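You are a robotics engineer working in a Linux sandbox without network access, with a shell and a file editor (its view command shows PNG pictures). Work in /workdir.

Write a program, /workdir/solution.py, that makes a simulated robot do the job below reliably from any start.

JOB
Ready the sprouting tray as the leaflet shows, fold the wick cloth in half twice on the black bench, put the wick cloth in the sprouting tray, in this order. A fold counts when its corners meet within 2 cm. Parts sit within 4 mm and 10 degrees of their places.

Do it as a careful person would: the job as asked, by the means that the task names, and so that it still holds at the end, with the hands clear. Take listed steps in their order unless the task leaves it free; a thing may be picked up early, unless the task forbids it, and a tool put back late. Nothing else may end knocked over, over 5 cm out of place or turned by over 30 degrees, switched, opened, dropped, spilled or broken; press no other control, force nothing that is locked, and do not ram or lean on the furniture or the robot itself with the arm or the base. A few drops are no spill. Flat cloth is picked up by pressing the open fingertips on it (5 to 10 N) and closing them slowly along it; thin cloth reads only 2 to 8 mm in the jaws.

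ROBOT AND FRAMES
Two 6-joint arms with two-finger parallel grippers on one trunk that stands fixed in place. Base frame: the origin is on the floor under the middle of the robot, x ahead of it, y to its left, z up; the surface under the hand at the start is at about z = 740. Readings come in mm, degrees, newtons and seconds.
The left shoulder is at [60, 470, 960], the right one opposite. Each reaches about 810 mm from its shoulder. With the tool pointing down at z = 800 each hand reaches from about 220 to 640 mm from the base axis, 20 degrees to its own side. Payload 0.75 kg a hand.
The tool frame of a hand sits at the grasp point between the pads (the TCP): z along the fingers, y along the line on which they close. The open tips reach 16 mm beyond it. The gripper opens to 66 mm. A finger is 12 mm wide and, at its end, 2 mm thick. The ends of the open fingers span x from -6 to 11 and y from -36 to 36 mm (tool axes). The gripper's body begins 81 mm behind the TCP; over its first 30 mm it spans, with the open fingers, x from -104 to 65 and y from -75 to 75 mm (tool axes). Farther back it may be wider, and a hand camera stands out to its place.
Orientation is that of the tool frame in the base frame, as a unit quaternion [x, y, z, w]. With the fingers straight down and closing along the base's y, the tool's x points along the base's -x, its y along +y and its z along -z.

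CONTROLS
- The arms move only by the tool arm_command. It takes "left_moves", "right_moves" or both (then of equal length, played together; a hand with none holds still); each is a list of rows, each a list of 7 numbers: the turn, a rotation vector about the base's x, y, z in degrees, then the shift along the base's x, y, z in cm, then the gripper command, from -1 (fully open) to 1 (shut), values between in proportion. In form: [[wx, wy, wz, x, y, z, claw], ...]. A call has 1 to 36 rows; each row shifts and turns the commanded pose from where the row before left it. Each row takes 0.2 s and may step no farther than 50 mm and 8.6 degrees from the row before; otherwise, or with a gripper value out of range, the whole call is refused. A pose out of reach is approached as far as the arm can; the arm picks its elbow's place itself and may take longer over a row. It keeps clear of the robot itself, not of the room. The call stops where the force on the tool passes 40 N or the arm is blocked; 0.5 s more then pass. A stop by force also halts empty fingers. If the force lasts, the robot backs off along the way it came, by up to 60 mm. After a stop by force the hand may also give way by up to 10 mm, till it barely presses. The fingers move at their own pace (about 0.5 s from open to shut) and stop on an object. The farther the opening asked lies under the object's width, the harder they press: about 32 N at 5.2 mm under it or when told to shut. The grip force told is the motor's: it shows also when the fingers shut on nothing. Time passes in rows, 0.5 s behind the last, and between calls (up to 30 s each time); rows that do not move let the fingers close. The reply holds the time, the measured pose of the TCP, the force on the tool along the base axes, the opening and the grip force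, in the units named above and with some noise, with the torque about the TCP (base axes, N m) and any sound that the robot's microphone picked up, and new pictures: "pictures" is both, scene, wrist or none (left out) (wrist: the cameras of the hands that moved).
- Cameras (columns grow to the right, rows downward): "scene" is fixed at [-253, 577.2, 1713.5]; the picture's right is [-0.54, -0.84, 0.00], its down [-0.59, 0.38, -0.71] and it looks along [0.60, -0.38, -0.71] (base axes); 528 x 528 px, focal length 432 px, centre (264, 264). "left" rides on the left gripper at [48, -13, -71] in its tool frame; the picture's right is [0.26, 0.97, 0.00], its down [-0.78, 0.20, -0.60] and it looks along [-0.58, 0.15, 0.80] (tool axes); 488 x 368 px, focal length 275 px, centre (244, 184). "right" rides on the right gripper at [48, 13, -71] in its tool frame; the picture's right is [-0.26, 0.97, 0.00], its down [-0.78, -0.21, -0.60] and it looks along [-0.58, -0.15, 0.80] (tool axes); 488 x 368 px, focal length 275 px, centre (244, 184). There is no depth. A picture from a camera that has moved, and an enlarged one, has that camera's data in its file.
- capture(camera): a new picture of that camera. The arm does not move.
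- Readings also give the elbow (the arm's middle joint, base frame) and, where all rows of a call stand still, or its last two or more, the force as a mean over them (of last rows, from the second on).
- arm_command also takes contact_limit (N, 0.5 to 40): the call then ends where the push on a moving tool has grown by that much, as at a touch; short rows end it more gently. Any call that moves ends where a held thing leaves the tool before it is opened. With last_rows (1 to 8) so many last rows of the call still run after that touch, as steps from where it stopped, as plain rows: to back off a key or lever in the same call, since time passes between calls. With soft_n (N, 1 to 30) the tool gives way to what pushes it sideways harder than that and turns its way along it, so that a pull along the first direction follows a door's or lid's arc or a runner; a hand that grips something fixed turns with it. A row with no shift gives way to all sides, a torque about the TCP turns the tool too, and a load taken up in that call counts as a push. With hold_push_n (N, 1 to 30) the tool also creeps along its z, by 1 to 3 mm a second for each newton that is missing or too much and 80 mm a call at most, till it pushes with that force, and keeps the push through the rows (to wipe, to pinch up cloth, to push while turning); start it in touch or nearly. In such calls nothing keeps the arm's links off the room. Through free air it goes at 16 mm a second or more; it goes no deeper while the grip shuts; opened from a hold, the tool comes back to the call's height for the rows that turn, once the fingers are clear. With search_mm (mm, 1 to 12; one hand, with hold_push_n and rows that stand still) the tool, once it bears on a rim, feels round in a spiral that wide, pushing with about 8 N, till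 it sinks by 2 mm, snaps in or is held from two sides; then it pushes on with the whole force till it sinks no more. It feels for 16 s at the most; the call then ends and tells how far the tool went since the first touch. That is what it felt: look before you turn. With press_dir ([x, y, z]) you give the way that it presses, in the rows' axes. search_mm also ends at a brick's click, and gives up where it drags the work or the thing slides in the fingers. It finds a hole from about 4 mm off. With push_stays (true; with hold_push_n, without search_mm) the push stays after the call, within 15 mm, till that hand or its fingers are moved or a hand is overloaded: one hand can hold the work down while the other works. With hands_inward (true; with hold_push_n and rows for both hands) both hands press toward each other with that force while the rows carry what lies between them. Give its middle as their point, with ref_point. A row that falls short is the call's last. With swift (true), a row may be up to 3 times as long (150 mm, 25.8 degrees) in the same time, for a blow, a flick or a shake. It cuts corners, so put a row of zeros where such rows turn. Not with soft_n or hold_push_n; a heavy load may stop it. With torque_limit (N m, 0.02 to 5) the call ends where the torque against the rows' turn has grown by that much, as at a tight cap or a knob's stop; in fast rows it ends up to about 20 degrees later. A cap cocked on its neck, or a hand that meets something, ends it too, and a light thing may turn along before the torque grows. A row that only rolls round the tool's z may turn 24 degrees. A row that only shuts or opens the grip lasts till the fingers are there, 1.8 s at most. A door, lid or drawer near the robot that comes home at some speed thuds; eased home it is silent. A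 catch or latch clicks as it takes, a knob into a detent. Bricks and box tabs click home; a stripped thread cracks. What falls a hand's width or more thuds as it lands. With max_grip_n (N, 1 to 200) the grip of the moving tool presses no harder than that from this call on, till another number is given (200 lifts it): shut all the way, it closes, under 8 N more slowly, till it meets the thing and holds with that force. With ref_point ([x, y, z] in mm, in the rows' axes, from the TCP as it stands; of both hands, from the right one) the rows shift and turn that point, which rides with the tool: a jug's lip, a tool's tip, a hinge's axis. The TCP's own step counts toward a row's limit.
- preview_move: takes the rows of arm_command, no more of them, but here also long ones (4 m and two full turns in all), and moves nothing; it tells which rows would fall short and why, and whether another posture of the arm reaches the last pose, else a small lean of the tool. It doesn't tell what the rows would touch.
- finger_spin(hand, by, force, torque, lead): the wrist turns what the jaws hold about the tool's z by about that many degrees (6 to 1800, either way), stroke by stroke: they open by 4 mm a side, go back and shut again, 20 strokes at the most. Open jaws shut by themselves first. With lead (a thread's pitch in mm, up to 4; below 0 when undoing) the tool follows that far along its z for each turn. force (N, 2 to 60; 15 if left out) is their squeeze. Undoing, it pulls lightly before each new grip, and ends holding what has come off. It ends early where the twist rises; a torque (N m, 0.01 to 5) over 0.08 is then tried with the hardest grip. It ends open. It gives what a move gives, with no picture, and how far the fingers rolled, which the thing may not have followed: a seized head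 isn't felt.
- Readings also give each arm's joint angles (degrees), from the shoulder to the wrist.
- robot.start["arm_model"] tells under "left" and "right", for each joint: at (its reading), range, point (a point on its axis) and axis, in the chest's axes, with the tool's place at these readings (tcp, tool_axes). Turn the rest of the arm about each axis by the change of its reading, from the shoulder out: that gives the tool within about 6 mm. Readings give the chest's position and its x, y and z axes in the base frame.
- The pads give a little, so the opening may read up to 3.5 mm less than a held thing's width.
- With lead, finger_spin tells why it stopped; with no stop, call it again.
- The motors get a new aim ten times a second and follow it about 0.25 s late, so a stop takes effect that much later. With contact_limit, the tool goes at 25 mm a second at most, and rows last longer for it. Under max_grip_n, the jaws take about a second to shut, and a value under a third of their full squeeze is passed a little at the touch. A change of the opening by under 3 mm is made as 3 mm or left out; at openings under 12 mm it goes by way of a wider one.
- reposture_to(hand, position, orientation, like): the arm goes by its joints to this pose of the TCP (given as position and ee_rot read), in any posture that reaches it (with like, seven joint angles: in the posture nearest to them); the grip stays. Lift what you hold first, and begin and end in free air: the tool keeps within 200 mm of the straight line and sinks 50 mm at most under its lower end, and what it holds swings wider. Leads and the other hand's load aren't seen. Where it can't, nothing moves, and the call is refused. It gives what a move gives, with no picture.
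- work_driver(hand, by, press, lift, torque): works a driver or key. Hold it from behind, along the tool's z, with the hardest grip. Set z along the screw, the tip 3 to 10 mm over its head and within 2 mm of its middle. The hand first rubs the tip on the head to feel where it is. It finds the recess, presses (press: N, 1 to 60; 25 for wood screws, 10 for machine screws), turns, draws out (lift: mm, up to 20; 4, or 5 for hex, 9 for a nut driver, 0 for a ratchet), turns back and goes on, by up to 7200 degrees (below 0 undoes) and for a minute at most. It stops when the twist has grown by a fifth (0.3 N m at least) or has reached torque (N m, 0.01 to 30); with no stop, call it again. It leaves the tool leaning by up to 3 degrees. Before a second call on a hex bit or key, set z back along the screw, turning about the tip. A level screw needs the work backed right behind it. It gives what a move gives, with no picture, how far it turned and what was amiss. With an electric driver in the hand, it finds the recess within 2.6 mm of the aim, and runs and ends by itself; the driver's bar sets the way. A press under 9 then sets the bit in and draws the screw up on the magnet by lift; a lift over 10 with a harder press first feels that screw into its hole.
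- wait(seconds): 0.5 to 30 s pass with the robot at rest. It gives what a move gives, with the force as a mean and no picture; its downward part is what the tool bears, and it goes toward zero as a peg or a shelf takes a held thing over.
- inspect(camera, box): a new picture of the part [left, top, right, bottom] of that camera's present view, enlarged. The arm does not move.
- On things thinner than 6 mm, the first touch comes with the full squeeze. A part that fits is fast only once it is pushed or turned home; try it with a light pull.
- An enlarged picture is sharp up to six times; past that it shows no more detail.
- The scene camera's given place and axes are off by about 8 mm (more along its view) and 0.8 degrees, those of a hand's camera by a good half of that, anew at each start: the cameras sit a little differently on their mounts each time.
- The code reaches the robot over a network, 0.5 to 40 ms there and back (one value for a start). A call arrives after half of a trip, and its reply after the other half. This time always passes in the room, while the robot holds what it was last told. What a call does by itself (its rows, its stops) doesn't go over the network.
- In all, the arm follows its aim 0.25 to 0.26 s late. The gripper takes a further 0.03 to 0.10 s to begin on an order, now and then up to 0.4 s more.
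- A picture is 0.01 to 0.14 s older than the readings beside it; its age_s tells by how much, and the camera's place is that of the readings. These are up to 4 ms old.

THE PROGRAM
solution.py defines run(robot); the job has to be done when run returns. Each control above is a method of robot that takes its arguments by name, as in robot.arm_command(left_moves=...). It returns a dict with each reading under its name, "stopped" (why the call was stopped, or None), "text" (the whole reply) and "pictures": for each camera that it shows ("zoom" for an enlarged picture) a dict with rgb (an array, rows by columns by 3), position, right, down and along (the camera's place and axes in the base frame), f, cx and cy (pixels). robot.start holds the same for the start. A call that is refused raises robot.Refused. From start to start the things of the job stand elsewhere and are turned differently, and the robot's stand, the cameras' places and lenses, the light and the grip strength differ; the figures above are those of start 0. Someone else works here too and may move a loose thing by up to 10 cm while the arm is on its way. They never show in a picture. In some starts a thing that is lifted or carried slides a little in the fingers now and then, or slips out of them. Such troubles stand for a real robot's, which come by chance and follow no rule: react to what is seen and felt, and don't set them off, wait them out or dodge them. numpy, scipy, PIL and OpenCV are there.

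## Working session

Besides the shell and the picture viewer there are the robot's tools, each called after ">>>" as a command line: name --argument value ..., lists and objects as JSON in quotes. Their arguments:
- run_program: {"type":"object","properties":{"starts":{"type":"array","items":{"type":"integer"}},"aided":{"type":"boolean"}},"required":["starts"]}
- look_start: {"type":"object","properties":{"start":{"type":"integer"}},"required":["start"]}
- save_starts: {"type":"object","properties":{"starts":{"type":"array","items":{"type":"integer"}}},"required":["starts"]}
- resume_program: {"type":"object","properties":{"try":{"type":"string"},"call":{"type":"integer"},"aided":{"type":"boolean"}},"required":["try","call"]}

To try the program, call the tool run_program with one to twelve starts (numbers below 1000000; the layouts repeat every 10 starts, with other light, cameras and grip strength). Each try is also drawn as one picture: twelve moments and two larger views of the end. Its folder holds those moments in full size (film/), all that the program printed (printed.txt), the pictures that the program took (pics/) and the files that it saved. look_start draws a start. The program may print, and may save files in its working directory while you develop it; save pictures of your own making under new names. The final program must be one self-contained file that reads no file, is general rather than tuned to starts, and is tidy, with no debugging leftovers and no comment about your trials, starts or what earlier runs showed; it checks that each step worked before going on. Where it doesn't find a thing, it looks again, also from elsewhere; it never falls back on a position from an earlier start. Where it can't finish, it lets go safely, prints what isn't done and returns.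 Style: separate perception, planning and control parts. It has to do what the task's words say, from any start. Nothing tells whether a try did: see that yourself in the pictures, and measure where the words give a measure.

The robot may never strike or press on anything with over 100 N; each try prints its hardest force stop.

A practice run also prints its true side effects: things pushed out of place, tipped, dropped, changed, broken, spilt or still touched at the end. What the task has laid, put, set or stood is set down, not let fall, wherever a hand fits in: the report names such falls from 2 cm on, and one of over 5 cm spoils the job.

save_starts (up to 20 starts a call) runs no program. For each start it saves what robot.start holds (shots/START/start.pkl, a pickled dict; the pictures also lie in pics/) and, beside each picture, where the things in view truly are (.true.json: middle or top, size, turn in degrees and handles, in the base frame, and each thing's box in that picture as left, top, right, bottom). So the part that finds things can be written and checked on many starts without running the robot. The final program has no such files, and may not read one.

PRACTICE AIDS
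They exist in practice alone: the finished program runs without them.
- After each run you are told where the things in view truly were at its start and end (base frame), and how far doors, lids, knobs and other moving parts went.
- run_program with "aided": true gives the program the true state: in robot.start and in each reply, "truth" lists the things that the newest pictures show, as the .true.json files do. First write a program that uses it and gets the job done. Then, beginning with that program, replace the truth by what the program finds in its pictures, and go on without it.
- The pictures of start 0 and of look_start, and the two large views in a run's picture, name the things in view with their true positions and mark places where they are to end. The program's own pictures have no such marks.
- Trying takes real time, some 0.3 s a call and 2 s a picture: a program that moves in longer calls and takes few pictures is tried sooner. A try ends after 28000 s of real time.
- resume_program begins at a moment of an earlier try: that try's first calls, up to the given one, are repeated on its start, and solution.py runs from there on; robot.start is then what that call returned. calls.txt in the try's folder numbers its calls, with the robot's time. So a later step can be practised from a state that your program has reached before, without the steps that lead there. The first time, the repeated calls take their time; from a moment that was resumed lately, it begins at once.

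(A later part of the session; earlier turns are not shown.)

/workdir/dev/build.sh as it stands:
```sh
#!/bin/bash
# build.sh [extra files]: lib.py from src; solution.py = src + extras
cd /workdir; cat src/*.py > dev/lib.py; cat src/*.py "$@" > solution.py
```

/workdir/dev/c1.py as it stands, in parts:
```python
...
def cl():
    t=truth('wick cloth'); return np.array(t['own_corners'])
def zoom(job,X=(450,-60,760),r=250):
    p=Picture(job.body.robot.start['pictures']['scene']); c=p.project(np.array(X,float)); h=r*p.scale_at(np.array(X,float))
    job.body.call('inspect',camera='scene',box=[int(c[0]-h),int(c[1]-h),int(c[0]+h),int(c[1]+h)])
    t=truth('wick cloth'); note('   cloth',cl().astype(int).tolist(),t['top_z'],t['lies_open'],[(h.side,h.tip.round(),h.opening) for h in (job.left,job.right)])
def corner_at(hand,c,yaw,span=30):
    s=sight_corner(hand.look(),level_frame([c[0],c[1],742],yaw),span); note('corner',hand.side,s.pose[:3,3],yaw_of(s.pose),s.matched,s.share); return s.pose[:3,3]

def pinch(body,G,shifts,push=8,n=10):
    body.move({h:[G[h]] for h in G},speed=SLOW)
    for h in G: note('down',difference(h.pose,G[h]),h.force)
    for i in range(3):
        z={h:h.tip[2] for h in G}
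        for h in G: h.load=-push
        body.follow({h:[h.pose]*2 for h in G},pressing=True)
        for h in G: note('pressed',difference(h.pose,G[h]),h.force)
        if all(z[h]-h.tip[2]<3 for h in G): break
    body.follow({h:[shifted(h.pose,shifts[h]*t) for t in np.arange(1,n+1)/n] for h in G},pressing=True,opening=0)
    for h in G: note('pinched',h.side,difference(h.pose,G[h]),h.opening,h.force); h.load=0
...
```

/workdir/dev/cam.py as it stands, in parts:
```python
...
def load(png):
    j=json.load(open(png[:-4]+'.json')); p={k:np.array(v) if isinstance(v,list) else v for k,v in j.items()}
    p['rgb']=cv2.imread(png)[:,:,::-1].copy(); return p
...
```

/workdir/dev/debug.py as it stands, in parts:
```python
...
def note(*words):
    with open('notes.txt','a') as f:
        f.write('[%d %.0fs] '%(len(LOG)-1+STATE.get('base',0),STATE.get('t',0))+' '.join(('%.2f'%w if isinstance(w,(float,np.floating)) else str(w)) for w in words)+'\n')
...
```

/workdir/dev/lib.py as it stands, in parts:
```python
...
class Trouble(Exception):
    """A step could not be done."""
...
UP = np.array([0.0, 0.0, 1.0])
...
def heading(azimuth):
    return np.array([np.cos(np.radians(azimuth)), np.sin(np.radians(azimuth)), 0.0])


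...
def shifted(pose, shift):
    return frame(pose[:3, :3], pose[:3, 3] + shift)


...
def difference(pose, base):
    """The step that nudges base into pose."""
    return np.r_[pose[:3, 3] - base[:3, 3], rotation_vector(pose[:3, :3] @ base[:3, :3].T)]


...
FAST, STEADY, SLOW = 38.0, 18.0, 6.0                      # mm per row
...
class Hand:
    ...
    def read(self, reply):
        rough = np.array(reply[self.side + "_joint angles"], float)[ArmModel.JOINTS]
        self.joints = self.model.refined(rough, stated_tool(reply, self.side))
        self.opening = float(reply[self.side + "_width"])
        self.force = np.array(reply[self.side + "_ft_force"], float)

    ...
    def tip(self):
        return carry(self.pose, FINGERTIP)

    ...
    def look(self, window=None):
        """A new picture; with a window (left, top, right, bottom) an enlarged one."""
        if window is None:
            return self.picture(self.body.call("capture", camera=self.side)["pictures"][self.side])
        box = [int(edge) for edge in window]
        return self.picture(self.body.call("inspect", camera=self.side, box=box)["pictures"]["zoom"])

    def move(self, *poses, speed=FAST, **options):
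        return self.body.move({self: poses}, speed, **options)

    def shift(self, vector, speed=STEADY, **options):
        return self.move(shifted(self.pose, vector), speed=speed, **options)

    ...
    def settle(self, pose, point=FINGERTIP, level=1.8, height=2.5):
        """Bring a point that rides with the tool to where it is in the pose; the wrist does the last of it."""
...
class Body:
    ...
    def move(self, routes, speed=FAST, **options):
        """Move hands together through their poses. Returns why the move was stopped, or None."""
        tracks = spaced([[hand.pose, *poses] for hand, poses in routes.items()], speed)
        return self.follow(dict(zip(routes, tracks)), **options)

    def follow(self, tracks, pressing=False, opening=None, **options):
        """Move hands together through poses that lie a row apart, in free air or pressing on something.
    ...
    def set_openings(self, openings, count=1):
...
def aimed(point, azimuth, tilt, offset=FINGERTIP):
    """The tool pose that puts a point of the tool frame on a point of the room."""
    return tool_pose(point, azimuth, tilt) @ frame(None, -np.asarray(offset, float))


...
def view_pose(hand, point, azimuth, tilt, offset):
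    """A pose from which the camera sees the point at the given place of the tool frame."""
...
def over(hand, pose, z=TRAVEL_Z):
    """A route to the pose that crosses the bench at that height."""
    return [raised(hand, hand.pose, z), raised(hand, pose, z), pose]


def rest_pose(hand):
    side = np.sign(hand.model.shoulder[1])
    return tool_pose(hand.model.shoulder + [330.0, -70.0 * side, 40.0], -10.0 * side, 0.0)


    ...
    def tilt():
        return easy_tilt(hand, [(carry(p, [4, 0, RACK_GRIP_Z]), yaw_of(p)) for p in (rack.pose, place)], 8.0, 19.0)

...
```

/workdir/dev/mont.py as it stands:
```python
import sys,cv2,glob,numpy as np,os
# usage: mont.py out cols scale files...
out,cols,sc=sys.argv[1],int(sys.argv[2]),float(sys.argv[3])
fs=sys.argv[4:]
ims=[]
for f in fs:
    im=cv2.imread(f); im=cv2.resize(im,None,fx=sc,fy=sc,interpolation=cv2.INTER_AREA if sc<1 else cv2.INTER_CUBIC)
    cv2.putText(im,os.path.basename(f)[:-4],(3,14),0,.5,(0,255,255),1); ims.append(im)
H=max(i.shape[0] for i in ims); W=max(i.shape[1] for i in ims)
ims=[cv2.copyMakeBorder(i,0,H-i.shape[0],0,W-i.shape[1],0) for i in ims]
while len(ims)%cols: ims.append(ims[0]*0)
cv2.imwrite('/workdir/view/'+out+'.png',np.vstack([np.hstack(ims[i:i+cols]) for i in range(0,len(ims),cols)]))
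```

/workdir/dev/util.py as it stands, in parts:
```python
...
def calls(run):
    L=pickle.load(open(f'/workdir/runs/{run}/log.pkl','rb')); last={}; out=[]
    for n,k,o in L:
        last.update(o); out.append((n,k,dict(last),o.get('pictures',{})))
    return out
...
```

View /workdir/view/a.png

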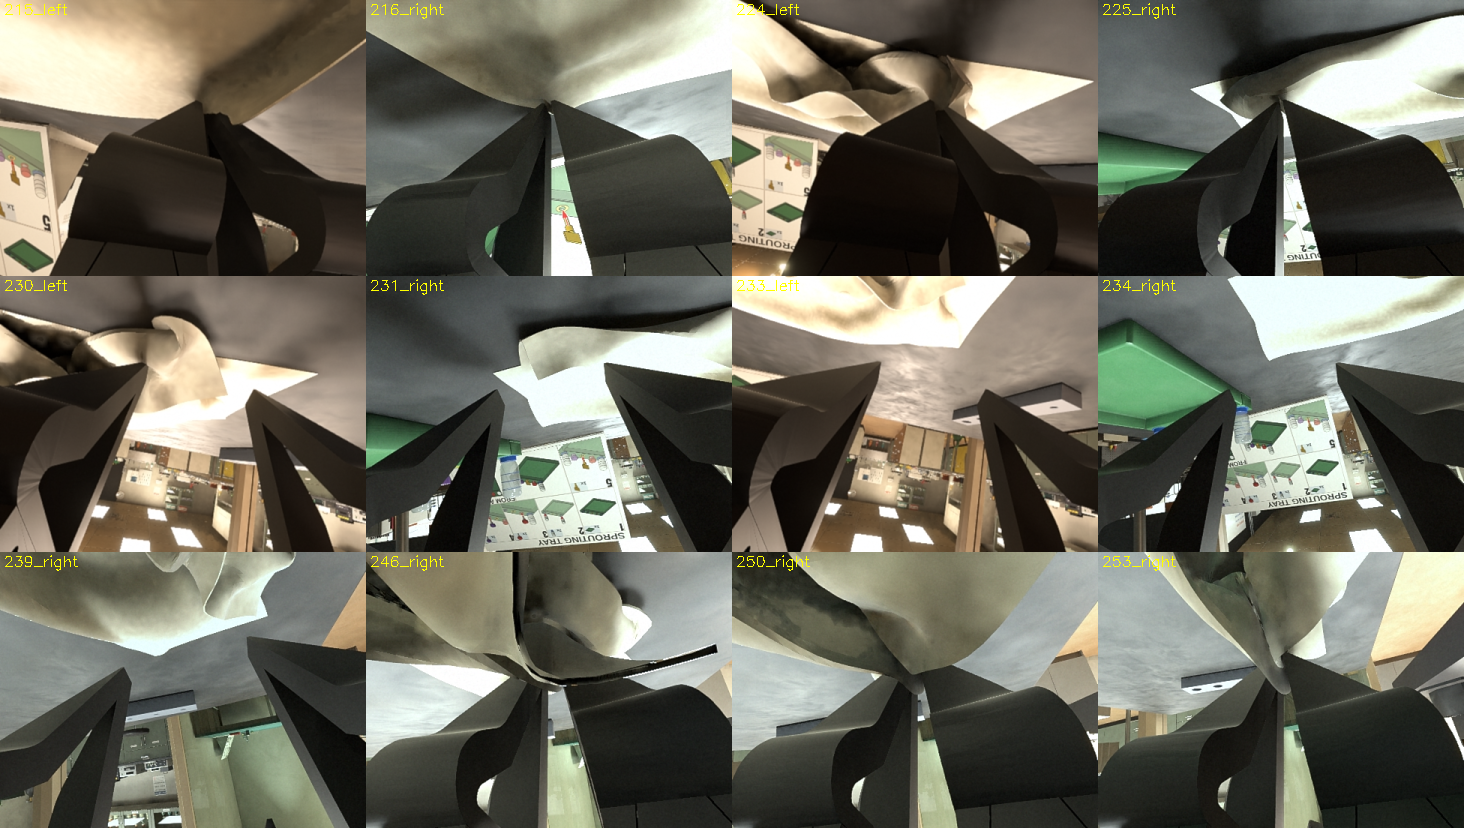

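View /workdir/view/b.png

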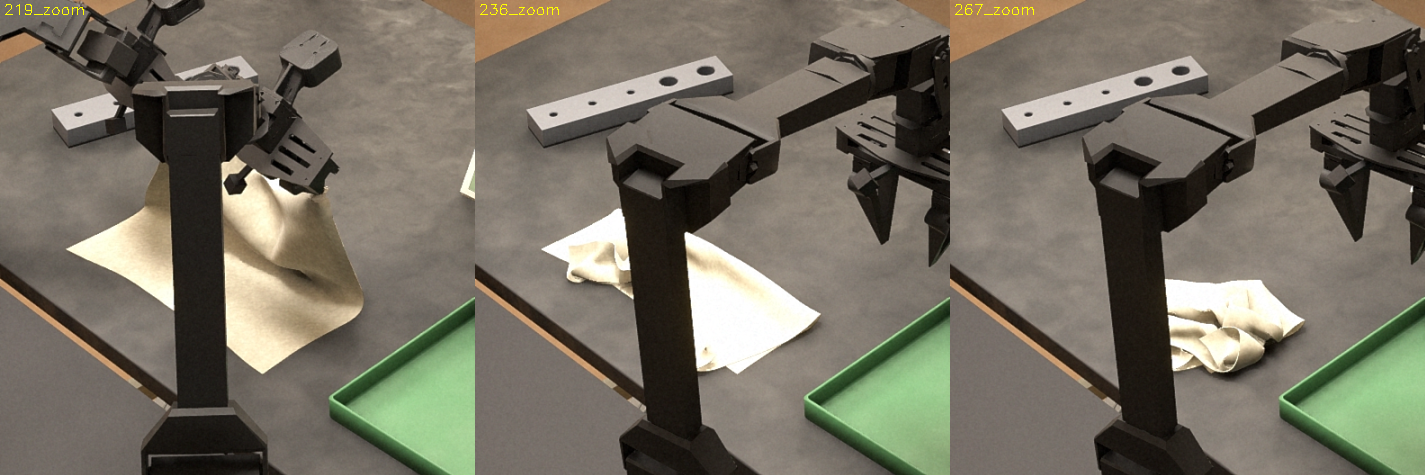

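```bash
cd /workdir && python3 - <<'E'
s=open('dev/c1.py').read()
s=s[:s.index('def pinch(')]
s=s.replace("[(h.side,h.tip.round(),h.opening) for h in (job.left,job.right)]","*[(h.tip.round(),h.opening) for h in (job.left,job.right)]")
open('dev/c1.py','w').write(s)
E
cat > dev/c2.py <<'E'

ZW=(120,20,368,206)
def pinch(h,G,push=8,steps=(0,),shift=np.zeros(3)):
    body=h.body; w0=h.aperture
    h.move(shifted(G,UP*12),speed=SLOW); h.settle(shifted(G,UP*10),level=2.0,height=4)
    h.move(G,speed=SLOW); note('down',difference(h.pose,G),h.force)
    for i in range(3):
        z=h.tip[2]; h.load=-push
        body.follow({h:[h.pose]*2},pressing=True); note('pressed',difference(h.pose,G),h.force)
        if z-h.tip[2]<3: break
    if len(steps)>1: h.look(ZW)
    for w in steps:
        n=int((h.aperture-w)/5)+1; s=shift*(h.aperture-w)/w0
        body.follow({h:[shifted(h.pose,s*t) for t in np.arange(1,n+1)/n]},pressing=True,opening=w); h.look(ZW)
        note('closed',h.side,difference(h.pose,G),h.opening,h.force)
    h.load=0
def fold1(job):
    b=job.body; L,R=job.left,job.right; zoom(job); c=cl(); w=W1
    near={L:c[0],R:c[1]}; far={L:c[3],R:c[2]}; sg={L:1,R:-1}; az={L:-45,R:0}; tilt={L:38,R:33}
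    for h in near: h.aperture=w
    b.move({h:over(h,view_pose(h,near[h],0,10,(5,0,120))) for h in near})
    near={h:corner_at(h,near[h],-45*sg[h]) for h in near}
    def grip(h):
        return aimed(far[h]+[-7,-sg[h]*7,0],az[h],tilt[h],(7.8,sg[h]*(w/2+1),15.5))
    far={h:np.r_[far[h][:2],742] for h in far}
    b.move({h:[shifted(grip(h),UP*50-heading(az[h])*25)] for h in near})
    first={h:corner_at(h,far[h],-135*sg[h],20) for h in near}
    for h in near:
        far[h]=corner_at(h,far[h],-135*sg[h],30)
        pinch(h,grip(h),steps=(36,18,0)); h.shift(UP*4,SLOW); zoom(job)
        if h.opening<.8: raise Trouble('missed')
    A={h:first[h]+[-8,-sg[h]*8,0] for h in near}; B={h:near[h]+[8,-sg[h]*8,0] for h in near}
    def at(h,t,z):
        p=A[h]+(B[h]-A[h])*t; p[2]=742+z; k=min(1,max(0,(t-.15)/.35)); return aimed(p,az[h]+(-90*sg[h]-az[h])*k,tilt[h]+(30-tilt[h])*t)
    for ts in ([(.1,40)],[(.3,105),(.5,135)],[(.7,122),(.88,75)]):
        b.move({h:[at(h,*t) for t in ts] for h in near},speed=STEADY); zoom(job)
        for h in near: h.look()
    for h in near: near[h]=corner_at(h,near[h],-45*sg[h])
    B={h:near[h]+[8,-sg[h]*8,0] for h in near}
    b.move({h:[at(h,.97,35),at(h,1,12)] for h in near},speed=SLOW); zoom(job)
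    for h in near: h.look()
    b.set_openings({h:20 for h in near},3); zoom(job)
    for h in near: h.look()
    b.move({h:[shifted(h.pose,[-30,0,0]),shifted(h.pose,[-40,sg[h]*20,60])] for h in near},speed=SLOW*2)
    for h in near: h.look()
    b.move({h:[shifted(rest_pose(h),[0,sg[h]*150,0])] for h in near}); zoom(job)
E
cat > dev/cfg.py <<'E'
RESUME=('014_start3','return')
PLAN=['fold1']; W1=56; W2=60
E
dev/build.sh dev/debug.py dev/c1.py dev/c2.py dev/cfg.py
cat > dev/last.sh <<'E'
#!/bin/bash
cd /workdir; r=$(ls runs | tail -1); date; echo $r; cut -c1-${1:-190} runs/$r/notes.txt | sed 's/array//g; s/np.float64//g'; cat runs/$r/printed.txt; ls runs/$r/pics/*.png | xargs -n1 basename | sed 's/.png//' | tr '\n' ' '
E
chmod +x dev/last.sh
```

```text
(no output)
```

>>> resume_program --try "014_start3" --call 169 --aided true

```text
start 3: the program ran to its end; ended at 294 s after 61 calls; force stops 0; side effects: none; picture: runs/018_start3/film.png
truly, at the start (base frame, mm): sprouting tray middle [488.0, -394.0, 753.0], turned -87.0 degrees; drip feeder middle [664.0, 218.0, 789.0], turned -105.0 degrees; dial thermometer middle [479.0, 269.0, 769.0], turned -105.0 degrees; name stake middle [571.0, 244.0, 774.0], turned -105.0 degrees; moisture meter middle [525.0, 256.0, 769.0], turned -105.0 degrees; drip feeder middle [618.0, 231.0, 789.0], turned -105.0 degrees; wick cloth middle [486.0, -56.0, 740.0], its own corners [[325.0, 97.0, 741.0], [333.0, -206.0, 741.0], [637.0, -203.0, 741.0], [629.0, 99.0, 741.0]], 100% lying open; black bench top [615.0, -95.0, 740.0], turned -90.0 degrees; sprouting tray top [466.0, -395.0, 744.0], turned -87.0 degrees
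truly, at the end (base frame, mm): sprouting tray middle [486.0, -394.0, 753.0], turned -87.0 degrees; drip feeder middle [591.0, -296.0, 789.0], turned -86.0 degrees; moisture meter middle [598.0, -434.0, 769.0], turned -88.0 degrees; drip feeder middle [601.0, -479.0, 789.0], turned -87.0 degrees; wick cloth middle [344.0, -97.0, 743.0], its own corners [[310.0, 87.0, 741.0], [354.0, -208.0, 741.0], [307.0, -242.0, 769.0], [336.0, -23.0, 746.0]], 56% lying open; black bench top [615.0, -95.0, 740.0], turned -90.0 degrees; sprouting tray top [465.0, -395.0, 744.0], turned -87.0 degrees; socket block middle [570.0, 246.0, 753.0], turned -105.0 degrees
```

```bash
cd /workdir && dev/last.sh
```

```text
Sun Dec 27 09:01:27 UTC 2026
018_start3
[169 0s] == fold1
[170 0s]    cloth [[322, 93, 741], [333, -206, 741], [637, -202, 741], [626, 100, 741]] 743.00 1.00 (([537., 255., 865.]), 65.6) (([ 387., -398.,  999.]), 38.8)
[172 238s] corner left [325.2  91.9 742. ] -35.67 19 0.47
[173 238s] corner right [ 334.1 -204.9  742. ] 47.58 29 0.72
[175 242s] corner left [626.5 104.8 742. ] -125.96 31 0.78
[176 242s] corner right [ 635.7 -198.4  742. ] 136.43 40 1.00
[177 242s] corner left [627.  105.3 742. ] -125.73 32 0.80
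[179 246s] down [ 1.3 -1.1  2.2 -0.  -0.4  0. ] [-3.5  2.8  4. ]
[180 247s] pressed [ 0.2 -0.8 -0.3  0.2  0.1 -0.1] [-3.5  3.1 13.1]
[183 250s] closed left [-0.5 -2.4 -0.7  0.6  0.3 -0.5] 34.00 [-1.4  1.5 12.9]
[185 252s] closed left [-1.5 -3.6 -0.5  0.8  0.4 -1.3] 15.60 [ 1.7 -0.2 12.5]
[187 253s] closed left [-1.9 -3.5 -0.5  1.1  0.3 -1.9] 2.00 [ 2.8 -0.9 11.5]
[189 254s]    cloth [[340, 113, 741], [349, -189, 741], [653, -183, 741], [601, 78, 740]] 761.00 1.00 (([598.,  73., 745.]), 2.0) (([ 607., -166.,  788.]), 56.0)
[190 254s] corner right [ 651.7 -179.6  742. ] 137.00 40 1.00
[193 260s] down [-0.9 -1.7  0.8 -0.2 -0.2 -0.2] [ 0.  -0.5  1.5]
[194 261s] pressed [-2.8 -1.  -0.2  0.8  0.9 -0.8] [ 1.1  0.8 11.8]
[197 262s] closed right [-2.1 -5.1  0.   1.7  2.2 -2.2] 36.00 [-4.5 -4.  13.7]
[199 264s] closed right [-2.1 -5.9  0.   2.9  3.1 -3.4] 18.00 [ 3.4  1.9 10.7]
[201 266s] closed right [-2.7 -7.4 -0.3  4.2  4.2 -4.8] 1.60 [-3.5 -3.1 10.9]
[203 267s]    cloth [[339, 113, 741], [351, -190, 741], [648, -156, 740], [597, 81, 741]] 762.00 0.97 (([596.,  72., 746.]), 2.0) (([ 643., -152.,  744.]), 1.6)
[205 269s]    cloth [[331, 113, 741], [354, -189, 741], [597, -169, 784], [580, 85, 771]] 800.00 0.85 (([582.,  78., 784.]), 2.0) (([ 593., -166.,  788.]), 1.6)
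[209 276s]    cloth [[326, 113, 741], [358, -188, 741], [472, -162, 885], [468, 68, 876]] 909.00 0.43 (([462.,  65., 889.]), 2.0) (([ 473., -165.,  889.]), 1.6)
[212 278s]    stop: stopped in row 8 (right hand): the arm was blocked; the commanded pose is now the measured one
[213 278s]    cloth [[328, 113, 741], [357, -189, 741], [406, -165, 867], [393, 60, 855]] 886.00 0.35 (([387.,  56., 868.]), 2.0) (([ 407., -168.,  871.]), 1.6)
[216 278s] corner left [295.2  61.9 742. ] -57.00 0 0.00
[217 278s] corner right [ 304.1 -234.9  742. ] 33.00 0 0.00
[219 285s]    cloth [[326, 104, 741], [348, -199, 741], [310, -203, 761], [305, 36, 761]] 787.00 0.49 (([299.,  32., 773.]), 2.0) (([ 311., -207.,  765.]), 1.6)
[223 287s]    cloth [[310, 87, 741], [353, -208, 741], [316, -232, 755], [336, -24, 746]] 762.00 0.54 (([314.,  64., 755.]), 20.0) (([ 315., -237.,  752.]), 20.0)
[230 294s]    cloth [[310, 87, 741], [354, -208, 741], [307, -242, 769], [336, -23, 746]] 770.00 0.56 (([385., 546., 986.]), 20.0) (([ 388., -547.,  979.]), 20.0)
[230 294s] == done fold1 
202_left 203_zoom 205_left 206_right 208_left 209_right 210_left 215_zoom 217_zoom 219_zoom 221_zoom 223_zoom 224_right 230_zoom 232_zoom 234_zoom 236_zoom 238_zoom 240_zoom 241_left 242_right 245_zoom 246_left 247_right 249_zoom 250_left 251_right 252_left 253_right 255_zoom 256_left 257_right 259_zoom 260_left 261_right 263_left 264_right 267_zoom 
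```

```bash
cd /workdir && python3 - <<'E'
import cv2,glob
for f in glob.glob('runs/018_start3/pics/2[123]*zoom.png')[:3]: print(cv2.imread(f).shape)
E
python3 dev/mont.py a 4 0.72 runs/018_start3/pics/{215_zoom,217_zoom,219_zoom,221_zoom,230_zoom,232_zoom,234_zoom,236_zoom,241_left,242_right,246_left,247_right,250_left,251_right}.png; python3 dev/mont.py b 3 0.9 runs/018_start3/pics/{240,245,249}_zoom.png
```

```text
(368, 488, 3)
(368, 488, 3)
(368, 488, 3)
```

View /workdir/view/a.png

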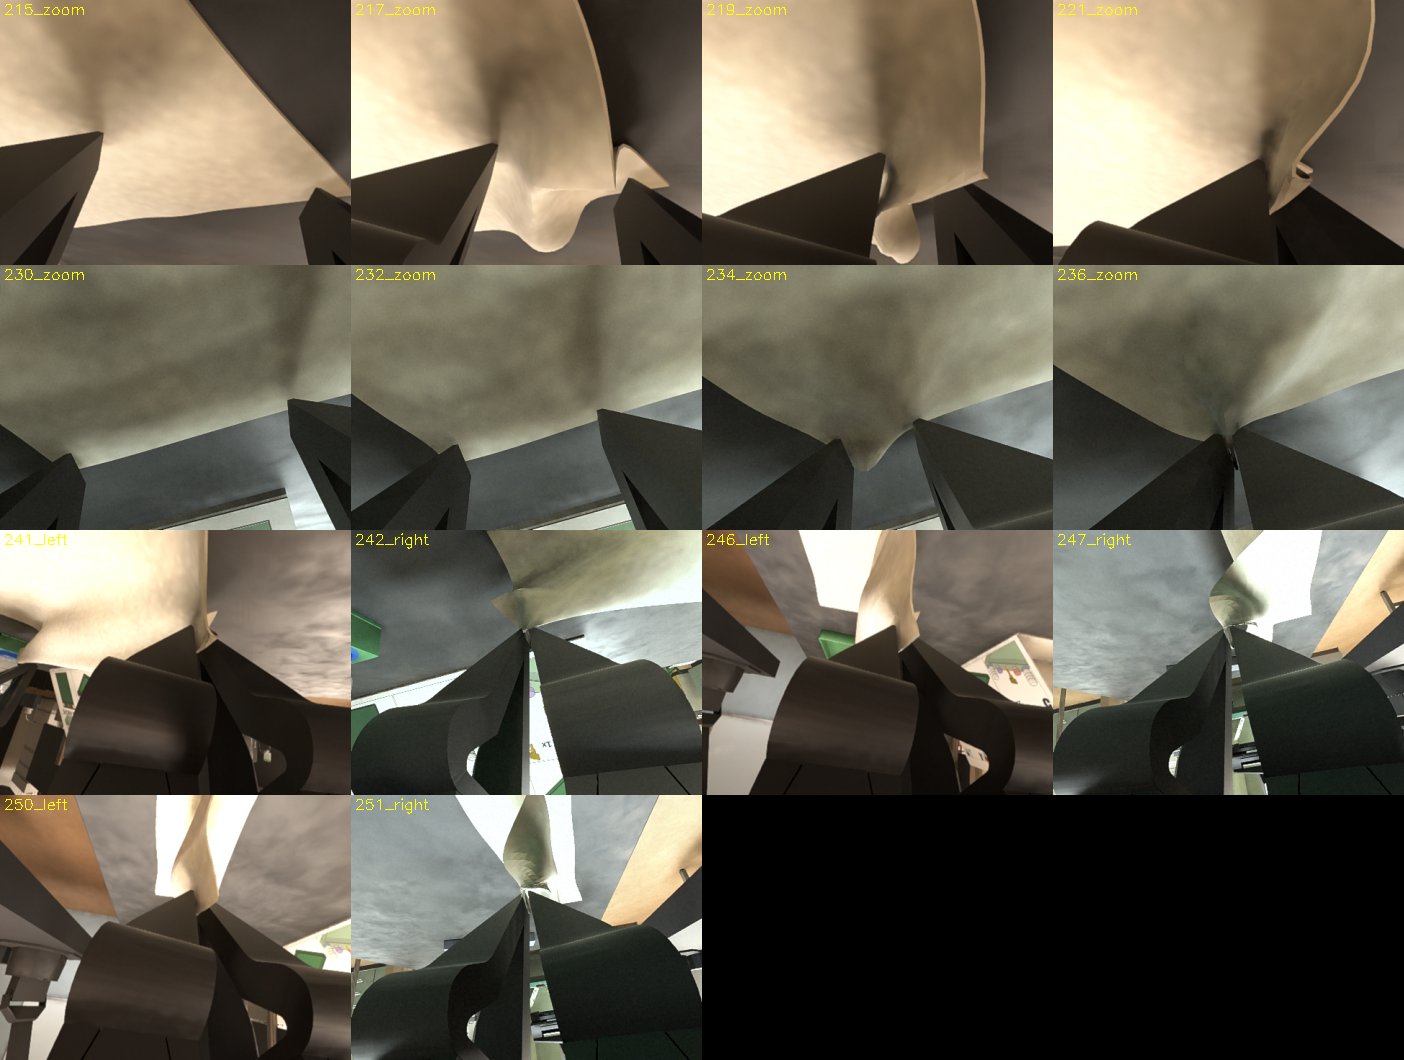

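View /workdir/view/b.png

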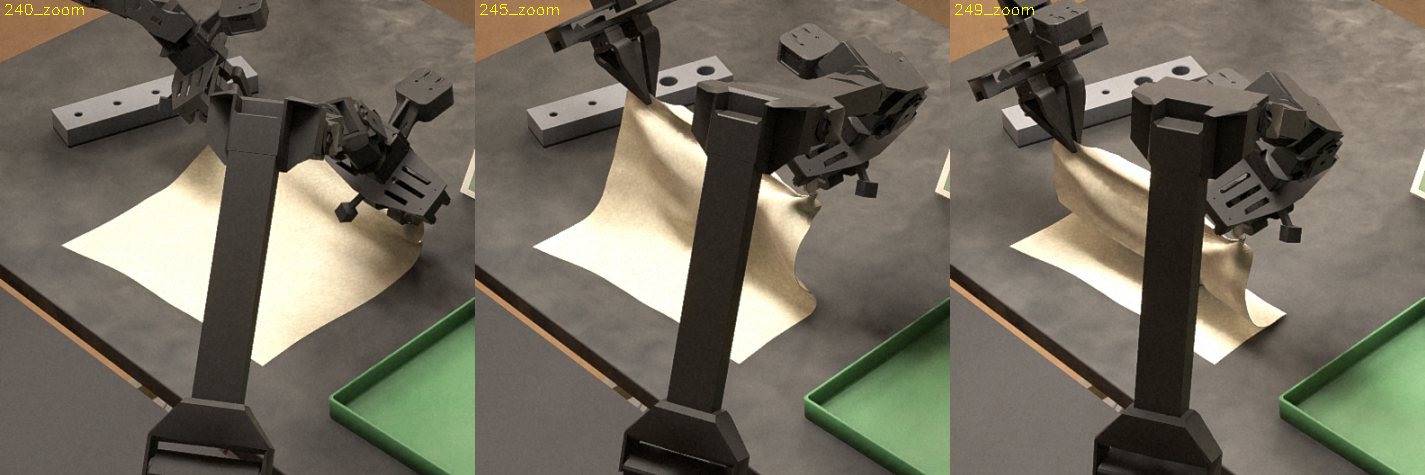

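```bash
cd /workdir/dev && python3 - <<'E'
from util import *
C=calls('018_start3')
for i,(n,k,o,p) in enumerate(C):
    if n=='arm_command' and 23<=i<=54: print(i+169,o['right_joint angles'],o['right_ft_force'],o['left_joint angles'],o['left_ft_force'],o['time_s'])
print(C[43][2]['text'][:700])
print(np.array(C[43][1]['right_moves']))
E
python3 - <<'E'
import json,glob,numpy as np
for s in range(10):
    d=json.load(open(f'/workdir/shots/{s}/pics/000_scene.true.json'))
    d=d if isinstance(d,list) else d.get('things',d)
    print(s,[(t['name'][:9],t.get('middle',t.get('centre')),t.get('turn',t.get('turn_deg'))) for t in d if t['name'][:4] in('spro','sock','leaf','name') and 'top' not in t])
E
```

```text
192 [34.6, 63.5, 0.0, 47.4, -28.2, 44.6, 46.5] [-1.1, -0.1, 1.3] [34.2, 57.5, 0.0, 62.6, 18.4, 25.4, -27.5] [7.2, -5.1, -4.1] 258.5
193 [34.6, 63.9, 0.0, 47.7, -28.3, 44.5, 46.9] [0.0, -0.5, 1.5] [34.2, 57.5, 0.0, 62.6, 18.4, 25.4, -27.6] [6.2, -5.0, -3.6] 259.7
194 [34.4, 64.0, 0.0, 47.5, -26.5, 45.0, 46.5] [1.1, 0.8, 11.8] [34.2, 57.4, 0.0, 62.6, 18.4, 25.4, -27.6] [6.0, -4.1, -3.7] 260.6
196 [33.8, 64.1, 0.0, 46.6, -24.4, 46.3, 45.9] [-4.5, -4.0, 13.7] [34.2, 57.4, 0.0, 62.6, 18.4, 25.4, -27.6] [5.7, -3.2, -3.6] 262.2
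198 [33.5, 64.2, 0.0, 46.1, -22.7, 46.8, 46.0] [3.4, 1.9, 10.7] [34.2, 57.4, 0.0, 62.7, 18.4, 25.4, -27.6] [5.4, -4.1, -4.5] 264.5
200 [33.1, 64.3, 0.0, 45.7, -21.0, 47.5, 46.2] [-3.5, -3.1, 10.9] [34.3, 57.3, 0.0, 62.7, 18.4, 25.4, -27.6] [5.4, -3.6, -3.0] 265.9
202 [33.1, 64.1, 0.0, 45.8, -20.9, 48.2, 46.2] [1.6, 1.6, -2.4] [34.3, 57.3, 0.0, 62.7, 18.4, 25.4, -27.6] [4.0, -3.7, -2.7] 267.1
204 [35.3, 45.8, 0.0, 75.7, -32.3, 34.2, 52.5] [9.0, 10.9, -4.1] [34.4, 49.7, 0.0, 70.7, 20.2, 24.0, -29.1] [9.6, -11.1, -4.1] 269.0
208 [23.7, 27.9, 0.0, 87.3, 37.8, 60.2, -90.5] [-7.6, 14.6, 0.7] [34.5, 33.7, 0.0, 78.3, 39.8, 53.9, -78.4] [3.8, -19.3, -3.8] 275.7
212 [28.1, 18.4, 0.0, 106.7, 41.2, 47.8, -95.8] [-6.0, 2.2, 0.4] [41.8, 26.1, 0.0, 95.1, 40.5, 42.4, -79.7] [-4.1, -1.2, -1.5] 277.9
218 [31.1, 21.1, 0.0, 132.4, 71.5, 29.7, -130.2] [3.4, 23.9, 3.2] [54.1, 31.5, 0.0, 108.1, 56.0, 22.0, -87.9] [3.4, -27.0, 0.7] 285.3
222 [27.5, 21.9, 0.0, 134.3, 70.2, 27.9, -131.6] [-3.1, -1.0, 1.9] [50.4, 32.3, 0.0, 110.2, 54.4, 22.1, -87.4] [0.6, 0.0, 3.2] 287.4
time_s: 277.9
left_position: [385.5, 61.2, 883.3]
left_ee_rot: [0.703, 0.645, -0.21, 0.213]
left_ft_force: [-4.1, -1.2, -1.5]
left_wrist_torque: [-0.15, -0.1, 0.01]
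left_width: 2.0
left_gripper_force: 33.0
left_joint angles: [41.8, 26.1, 0.0, 95.1, 40.5, 42.4, -79.7]
left_elbow: [198.1, 345.8, 1203.3]
right_position: [404.1, -175.8, 885.0]
right_ee_rot: [0.721, -0.634, -0.196, -0.201]
right_ft_force: [-6.0, 2.2, 0.4]
right_wrist_torque: [0.16, -0.02, -0.08]
right_width: 1.6
right_gripper_force: 32.8
right_joint angles: [28.1, 18.4, 0.0, 106.7, 41.2, 47.8, -95.8]
right_elbow: [193.0, -399.1, 1226.1]
left joints allow a turn about the tool's z of: [90.0, -250.0]
right joints allow a turn about
[[-0.01 -1.13  0.1  -0.77 -0.01  0.61  1.  ]
 [-0.75 -0.52 -0.37 -1.06 -0.6  -0.56  1.  ]
 [-0.88 -0.61 -0.52 -1.21 -0.76 -0.66  1.  ]
 [-0.88 -0.61 -0.52 -1.21 -0.75 -0.66  1.  ]
 [-0.32 -0.26 -0.46 -1.19 -0.38 -0.79  1.  ]
 [-0.06  0.    0.03 -1.16 -0.01 -1.06  1.  ]
 [-0.05  0.    0.03 -1.16 -0.   -1.06  1.  ]
 [-0.05  0.    0.03 -1.16 -0.   -1.06  1.  ]
 [-0.14  0.21  0.02 -0.92 -0.02 -0.96  1.  ]
 [-0.12  0.2   0.01 -0.34 -0.02 -0.43  1.  ]]
0 [('sprouting', [499.0, -375.0, 753.0], None), ('name stak', [559.0, 219.0, 774.0], None), ('leaflet', [811.0, -233.0, 873.0], None)]
1 [('sprouting', [538.0, -418.0, 753.0], None), ('name stak', [636.0, 251.0, 774.0], None), ('leaflet', [821.0, -281.0, 873.0], None)]
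2 [('sprouting', [506.0, -405.0, 753.0], None), ('name stak', [511.0, 222.0, 774.0], None), ('leaflet', [778.0, -296.0, 873.0], None), ('socket bl', [511.0, 222.0, 753.0], None)]
3 [('sprouting', [488.0, -394.0, 753.0], None), ('name stak', [571.0, 244.0, 774.0], None)]
4 [('sprouting', [512.0, -419.0, 753.0], None), ('name stak', [524.0, 230.0, 774.0], None)]
5 [('sprouting', [540.0, -443.0, 753.0], None), ('name stak', [602.0, 260.0, 774.0], None), ('socket bl', [602.0, 260.0, 753.0], None)]
6 [('sprouting', [531.0, -383.0, 753.0], None), ('name stak', [565.0, 238.0, 774.0], None)]
7 [('sprouting', [566.0, -389.0, 753.0], None), ('name stak', [602.0, 262.0, 774.0], None), ('leaflet', [829.0, -257.0, 873.0], None)]
8 [('sprouting', [460.0, -405.0, 753.0], None), ('name stak', [628.0, 247.0, 774.0], None), ('leaflet', [765.0, -194.0, 873.0], None)]
9 [('sprouting', [493.0, -405.0, 753.0], None), ('name stak', [615.0, 228.0, 774.0], None)]
```

```bash
cd /workdir && cat > dev/c2.py <<'E'

ZW=(120,20,368,206)
def pinch(body,G,push=8,steps=(0,),shift=None):
    body.move({h:[shifted(G[h],UP*12)] for h in G},speed=SLOW)
    for h in G: h.settle(shifted(G[h],UP*10),level=2.0,height=4)
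    body.move({h:[G[h]] for h in G},speed=SLOW)
    for h in G: note('down',difference(h.pose,G[h]),h.force); h.load=-push
    body.follow({h:[h.pose]*2 for h in G},pressing=True)
    for h in G: note('pressed',difference(h.pose,G[h]),h.force)
    for w in steps:
        w0=next(iter(G)).aperture; n=int((w0-w)/5)+1
        body.follow({h:[shifted(h.pose,(shift[h] if shift else np.zeros(3))*(w0-w)/2*t) for t in np.arange(1,n+1)/n] for h in G},pressing=True,opening=w)
        for h in G: h.look(ZW); note('closed',h.side,difference(h.pose,G[h]),h.opening,h.force)
    for h in G: h.load=0
def fold1(job):
    b=job.body; L,R=job.left,job.right; zoom(job); c=cl(); w=W1
    near={L:c[0],R:c[1]}; sg={L:1,R:-1}; az={L:-90,R:90}
    for h in near: h.aperture=w
    def grip(h):
        return aimed(np.r_[near[h][:2],742]+[6+w/2,-sg[h]*9,0],az[h],0)
    b.move({h:over(h,shifted(grip(h),UP*50)) for h in near})
    near={h:corner_at(h,near[h],-45*sg[h]) for h in near}
    pinch(b,{h:grip(h) for h in near},steps=(16,0)); zoom(job)
    if min(h.opening for h in near)<.8: raise Trouble('missed')
    A={h:h.tip for h in near}
    def at(h,x,z): return aimed([x,A[h][1],742+z],az[h],0)
    for ts in ([(330,30),(305,90),(305,118)],[(345,115),(385,85),(405,55)]):
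        b.move({h:[at(h,*t) for t in ts] for h in near},speed=STEADY); zoom(job)
        for h in near: h.look()
    c=cl(); far={L:c[3],R:c[2]}
    far={h:corner_at(h,far[h],-135*sg[h],15) for h in near}
    B={h:aimed(far[h]+[-18,-sg[h]*9,10],az[h],0) for h in near}
    b.move({h:[shifted(B[h],[-5,0,20]),B[h]] for h in near},speed=SLOW); zoom(job)
    for h in near: h.look()
    b.set_openings({h:24 for h in near},3); zoom(job)
    for h in near: h.look()
    b.move({h:[shifted(h.pose,[36,0,0]),shifted(h.pose,[40,0,60])] for h in near},speed=SLOW*2)
    for h in near: h.look()
    b.move({h:[shifted(rest_pose(h),[0,sg[h]*150,0])] for h in near}); zoom(job)
E
cat > dev/cfg.py <<'E'
RESUME=('014_start3','return')
PLAN=['fold1']; W1=36; W2=60
E
dev/build.sh dev/debug.py dev/c1.py dev/c2.py dev/cfg.py
```

```text
(no output)
```

>>> resume_program --try "014_start3" --call 169 --aided true

```text
start 3: the program ran to its end; ended at 272 s after 38 calls; force stops 0; side effects: none; picture: runs/019_start3/film.png
truly, at the start (base frame, mm): sprouting tray middle [488.0, -394.0, 753.0], turned -87.0 degrees; drip feeder middle [664.0, 218.0, 789.0], turned -105.0 degrees; dial thermometer middle [479.0, 269.0, 769.0], turned -105.0 degrees; name stake middle [571.0, 244.0, 774.0], turned -105.0 degrees; moisture meter middle [525.0, 256.0, 769.0], turned -105.0 degrees; drip feeder middle [618.0, 231.0, 789.0], turned -105.0 degrees; wick cloth middle [486.0, -56.0, 740.0], its own corners [[325.0, 97.0, 741.0], [333.0, -206.0, 741.0], [637.0, -203.0, 741.0], [629.0, 99.0, 741.0]], 100% lying open; black bench top [615.0, -95.0, 740.0], turned -90.0 degrees; sprouting tray top [466.0, -395.0, 744.0], turned -87.0 degrees
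truly, at the end (base frame, mm): sprouting tray middle [486.0, -394.0, 753.0], turned -87.0 degrees; drip feeder middle [591.0, -296.0, 789.0], turned -86.0 degrees; dial thermometer middle [593.0, -342.0, 769.0], turned -86.0 degrees; name stake middle [596.0, -388.0, 774.0], turned -87.0 degrees; moisture meter middle [598.0, -434.0, 769.0], turned -88.0 degrees; drip feeder middle [601.0, -479.0, 789.0], turned -87.0 degrees; wick cloth middle [444.0, -64.0, 743.0], its own corners [[467.0, 87.0, 749.0], [475.0, -204.0, 746.0], [513.0, -208.0, 741.0], [491.0, 92.0, 741.0]], 47% lying open; black bench top [615.0, -95.0, 740.0], turned -90.0 degrees; sprouting tray top [465.0, -395.0, 744.0], turned -87.0 degrees; socket block middle [570.0, 246.0, 753.0], turned -105.0 degrees
```

```bash
cd /workdir && dev/last.sh; r=runs/$(ls runs | tail -1); python3 dev/mont.py a 5 0.6 $(ls $r/pics/*.png | tail -n +5)
```

```text
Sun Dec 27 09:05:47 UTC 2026
019_start3
[169 0s] == fold1
[170 0s]    cloth [[322, 93, 741], [333, -206, 741], [637, -202, 741], [626, 100, 741]] 743.00 1.00 (([537., 255., 865.]), 65.6) (([ 387., -398.,  999.]), 38.8)
[172 239s] corner left [327.8  97.1 742. ] -48.55 24 0.75
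[173 239s] corner right [ 334.2 -204.3  742. ] 48.14 27 1.00
[176 244s] down [ 1.4 -0.5  1.9  0.  -0.3 -0. ] [-4.5  6.7  2.6]
[176 244s] down [ 1.1  1.2  0.5  0.  -0.2  0.1] [-4.4 -4.1  2.4]
[177 245s] pressed [ 1.5 -0.4 -0.5  0.  -0.3  0. ] [ 0.7 -0.3 10.7]
[177 245s] pressed [ 1.7  1.5 -0.4  0.1 -0.3 -0.1] [-0.8 -2.3  9.7]
[179 247s] closed left [ 1.3 -2.6 -0.5 -0.3 -0.4 -0. ] 14.80 [-2.   2.8 11.8]
[180 247s] closed right [ 1.9  1.9 -0.6  0.2 -0.3 -0.3] 14.00 [-3.8 -2.1 14.2]
[182 253s] closed left [ 1.8 -3.6 -0.4 -0.6 -0.6  0. ] 1.60 [-0.3  1.1 13.5]
[183 253s] closed right [ 2.7  2.9 -0.5  0.5 -0.6 -0.5] 2.00 [-2.5 -0.1 13.6]
[184 253s]    cloth [[339, 89, 740], [348, -202, 740], [616, -205, 741], [606, 97, 741]] 755.00 0.93 (([354.,  84., 742.]), 1.6) (([ 361., -192.,  741.]), 2.0)
[186 256s]    cloth [[299, 87, 846], [297, -199, 851], [500, -208, 741], [491, 94, 741]] 871.00 0.70 (([304.,  82., 859.]), 1.6) (([ 306., -192.,  862.]), 2.0)
[190 259s]    cloth [[401, 89, 783], [394, -200, 781], [496, -209, 741], [492, 94, 741]] 807.00 0.52 (([406.,  84., 796.]), 1.6) (([ 404., -192.,  793.]), 2.0)
[193 259s] corner left [494.3  99.1 742. ] -127.24 30 0.75
[194 259s] corner right [ 495.7 -205.4  742. ] 134.71 40 1.00
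[196 264s]    cloth [[462, 92, 742], [465, -201, 743], [496, -208, 741], [492, 94, 741]] 763.00 0.46 (([473.,  88., 752.]), 1.6) (([ 476., -191.,  752.]), 2.0)
[200 265s]    cloth [[458, 86, 747], [461, -205, 745], [497, -211, 741], [493, 92, 741]] 762.00 0.48 (([472.,  87., 751.]), 24.0) (([ 479., -197.,  751.]), 23.6)
[207 272s]    cloth [[467, 87, 749], [475, -204, 746], [513, -208, 741], [491, 92, 741]] 758.00 0.47 (([389., 546., 998.]), 24.0) (([ 390., -545.,  996.]), 23.6)
[207 272s] == done fold1 
202_left 203_zoom 205_left 206_right 213_zoom 214_zoom 216_zoom 217_zoom 218_zoom 220_zoom 221_left 222_right 224_zoom 225_left 226_right 227_left 228_right 231_zoom 232_left 233_right 235_zoom 236_left 237_right 239_left 240_right 242_zoom 
```

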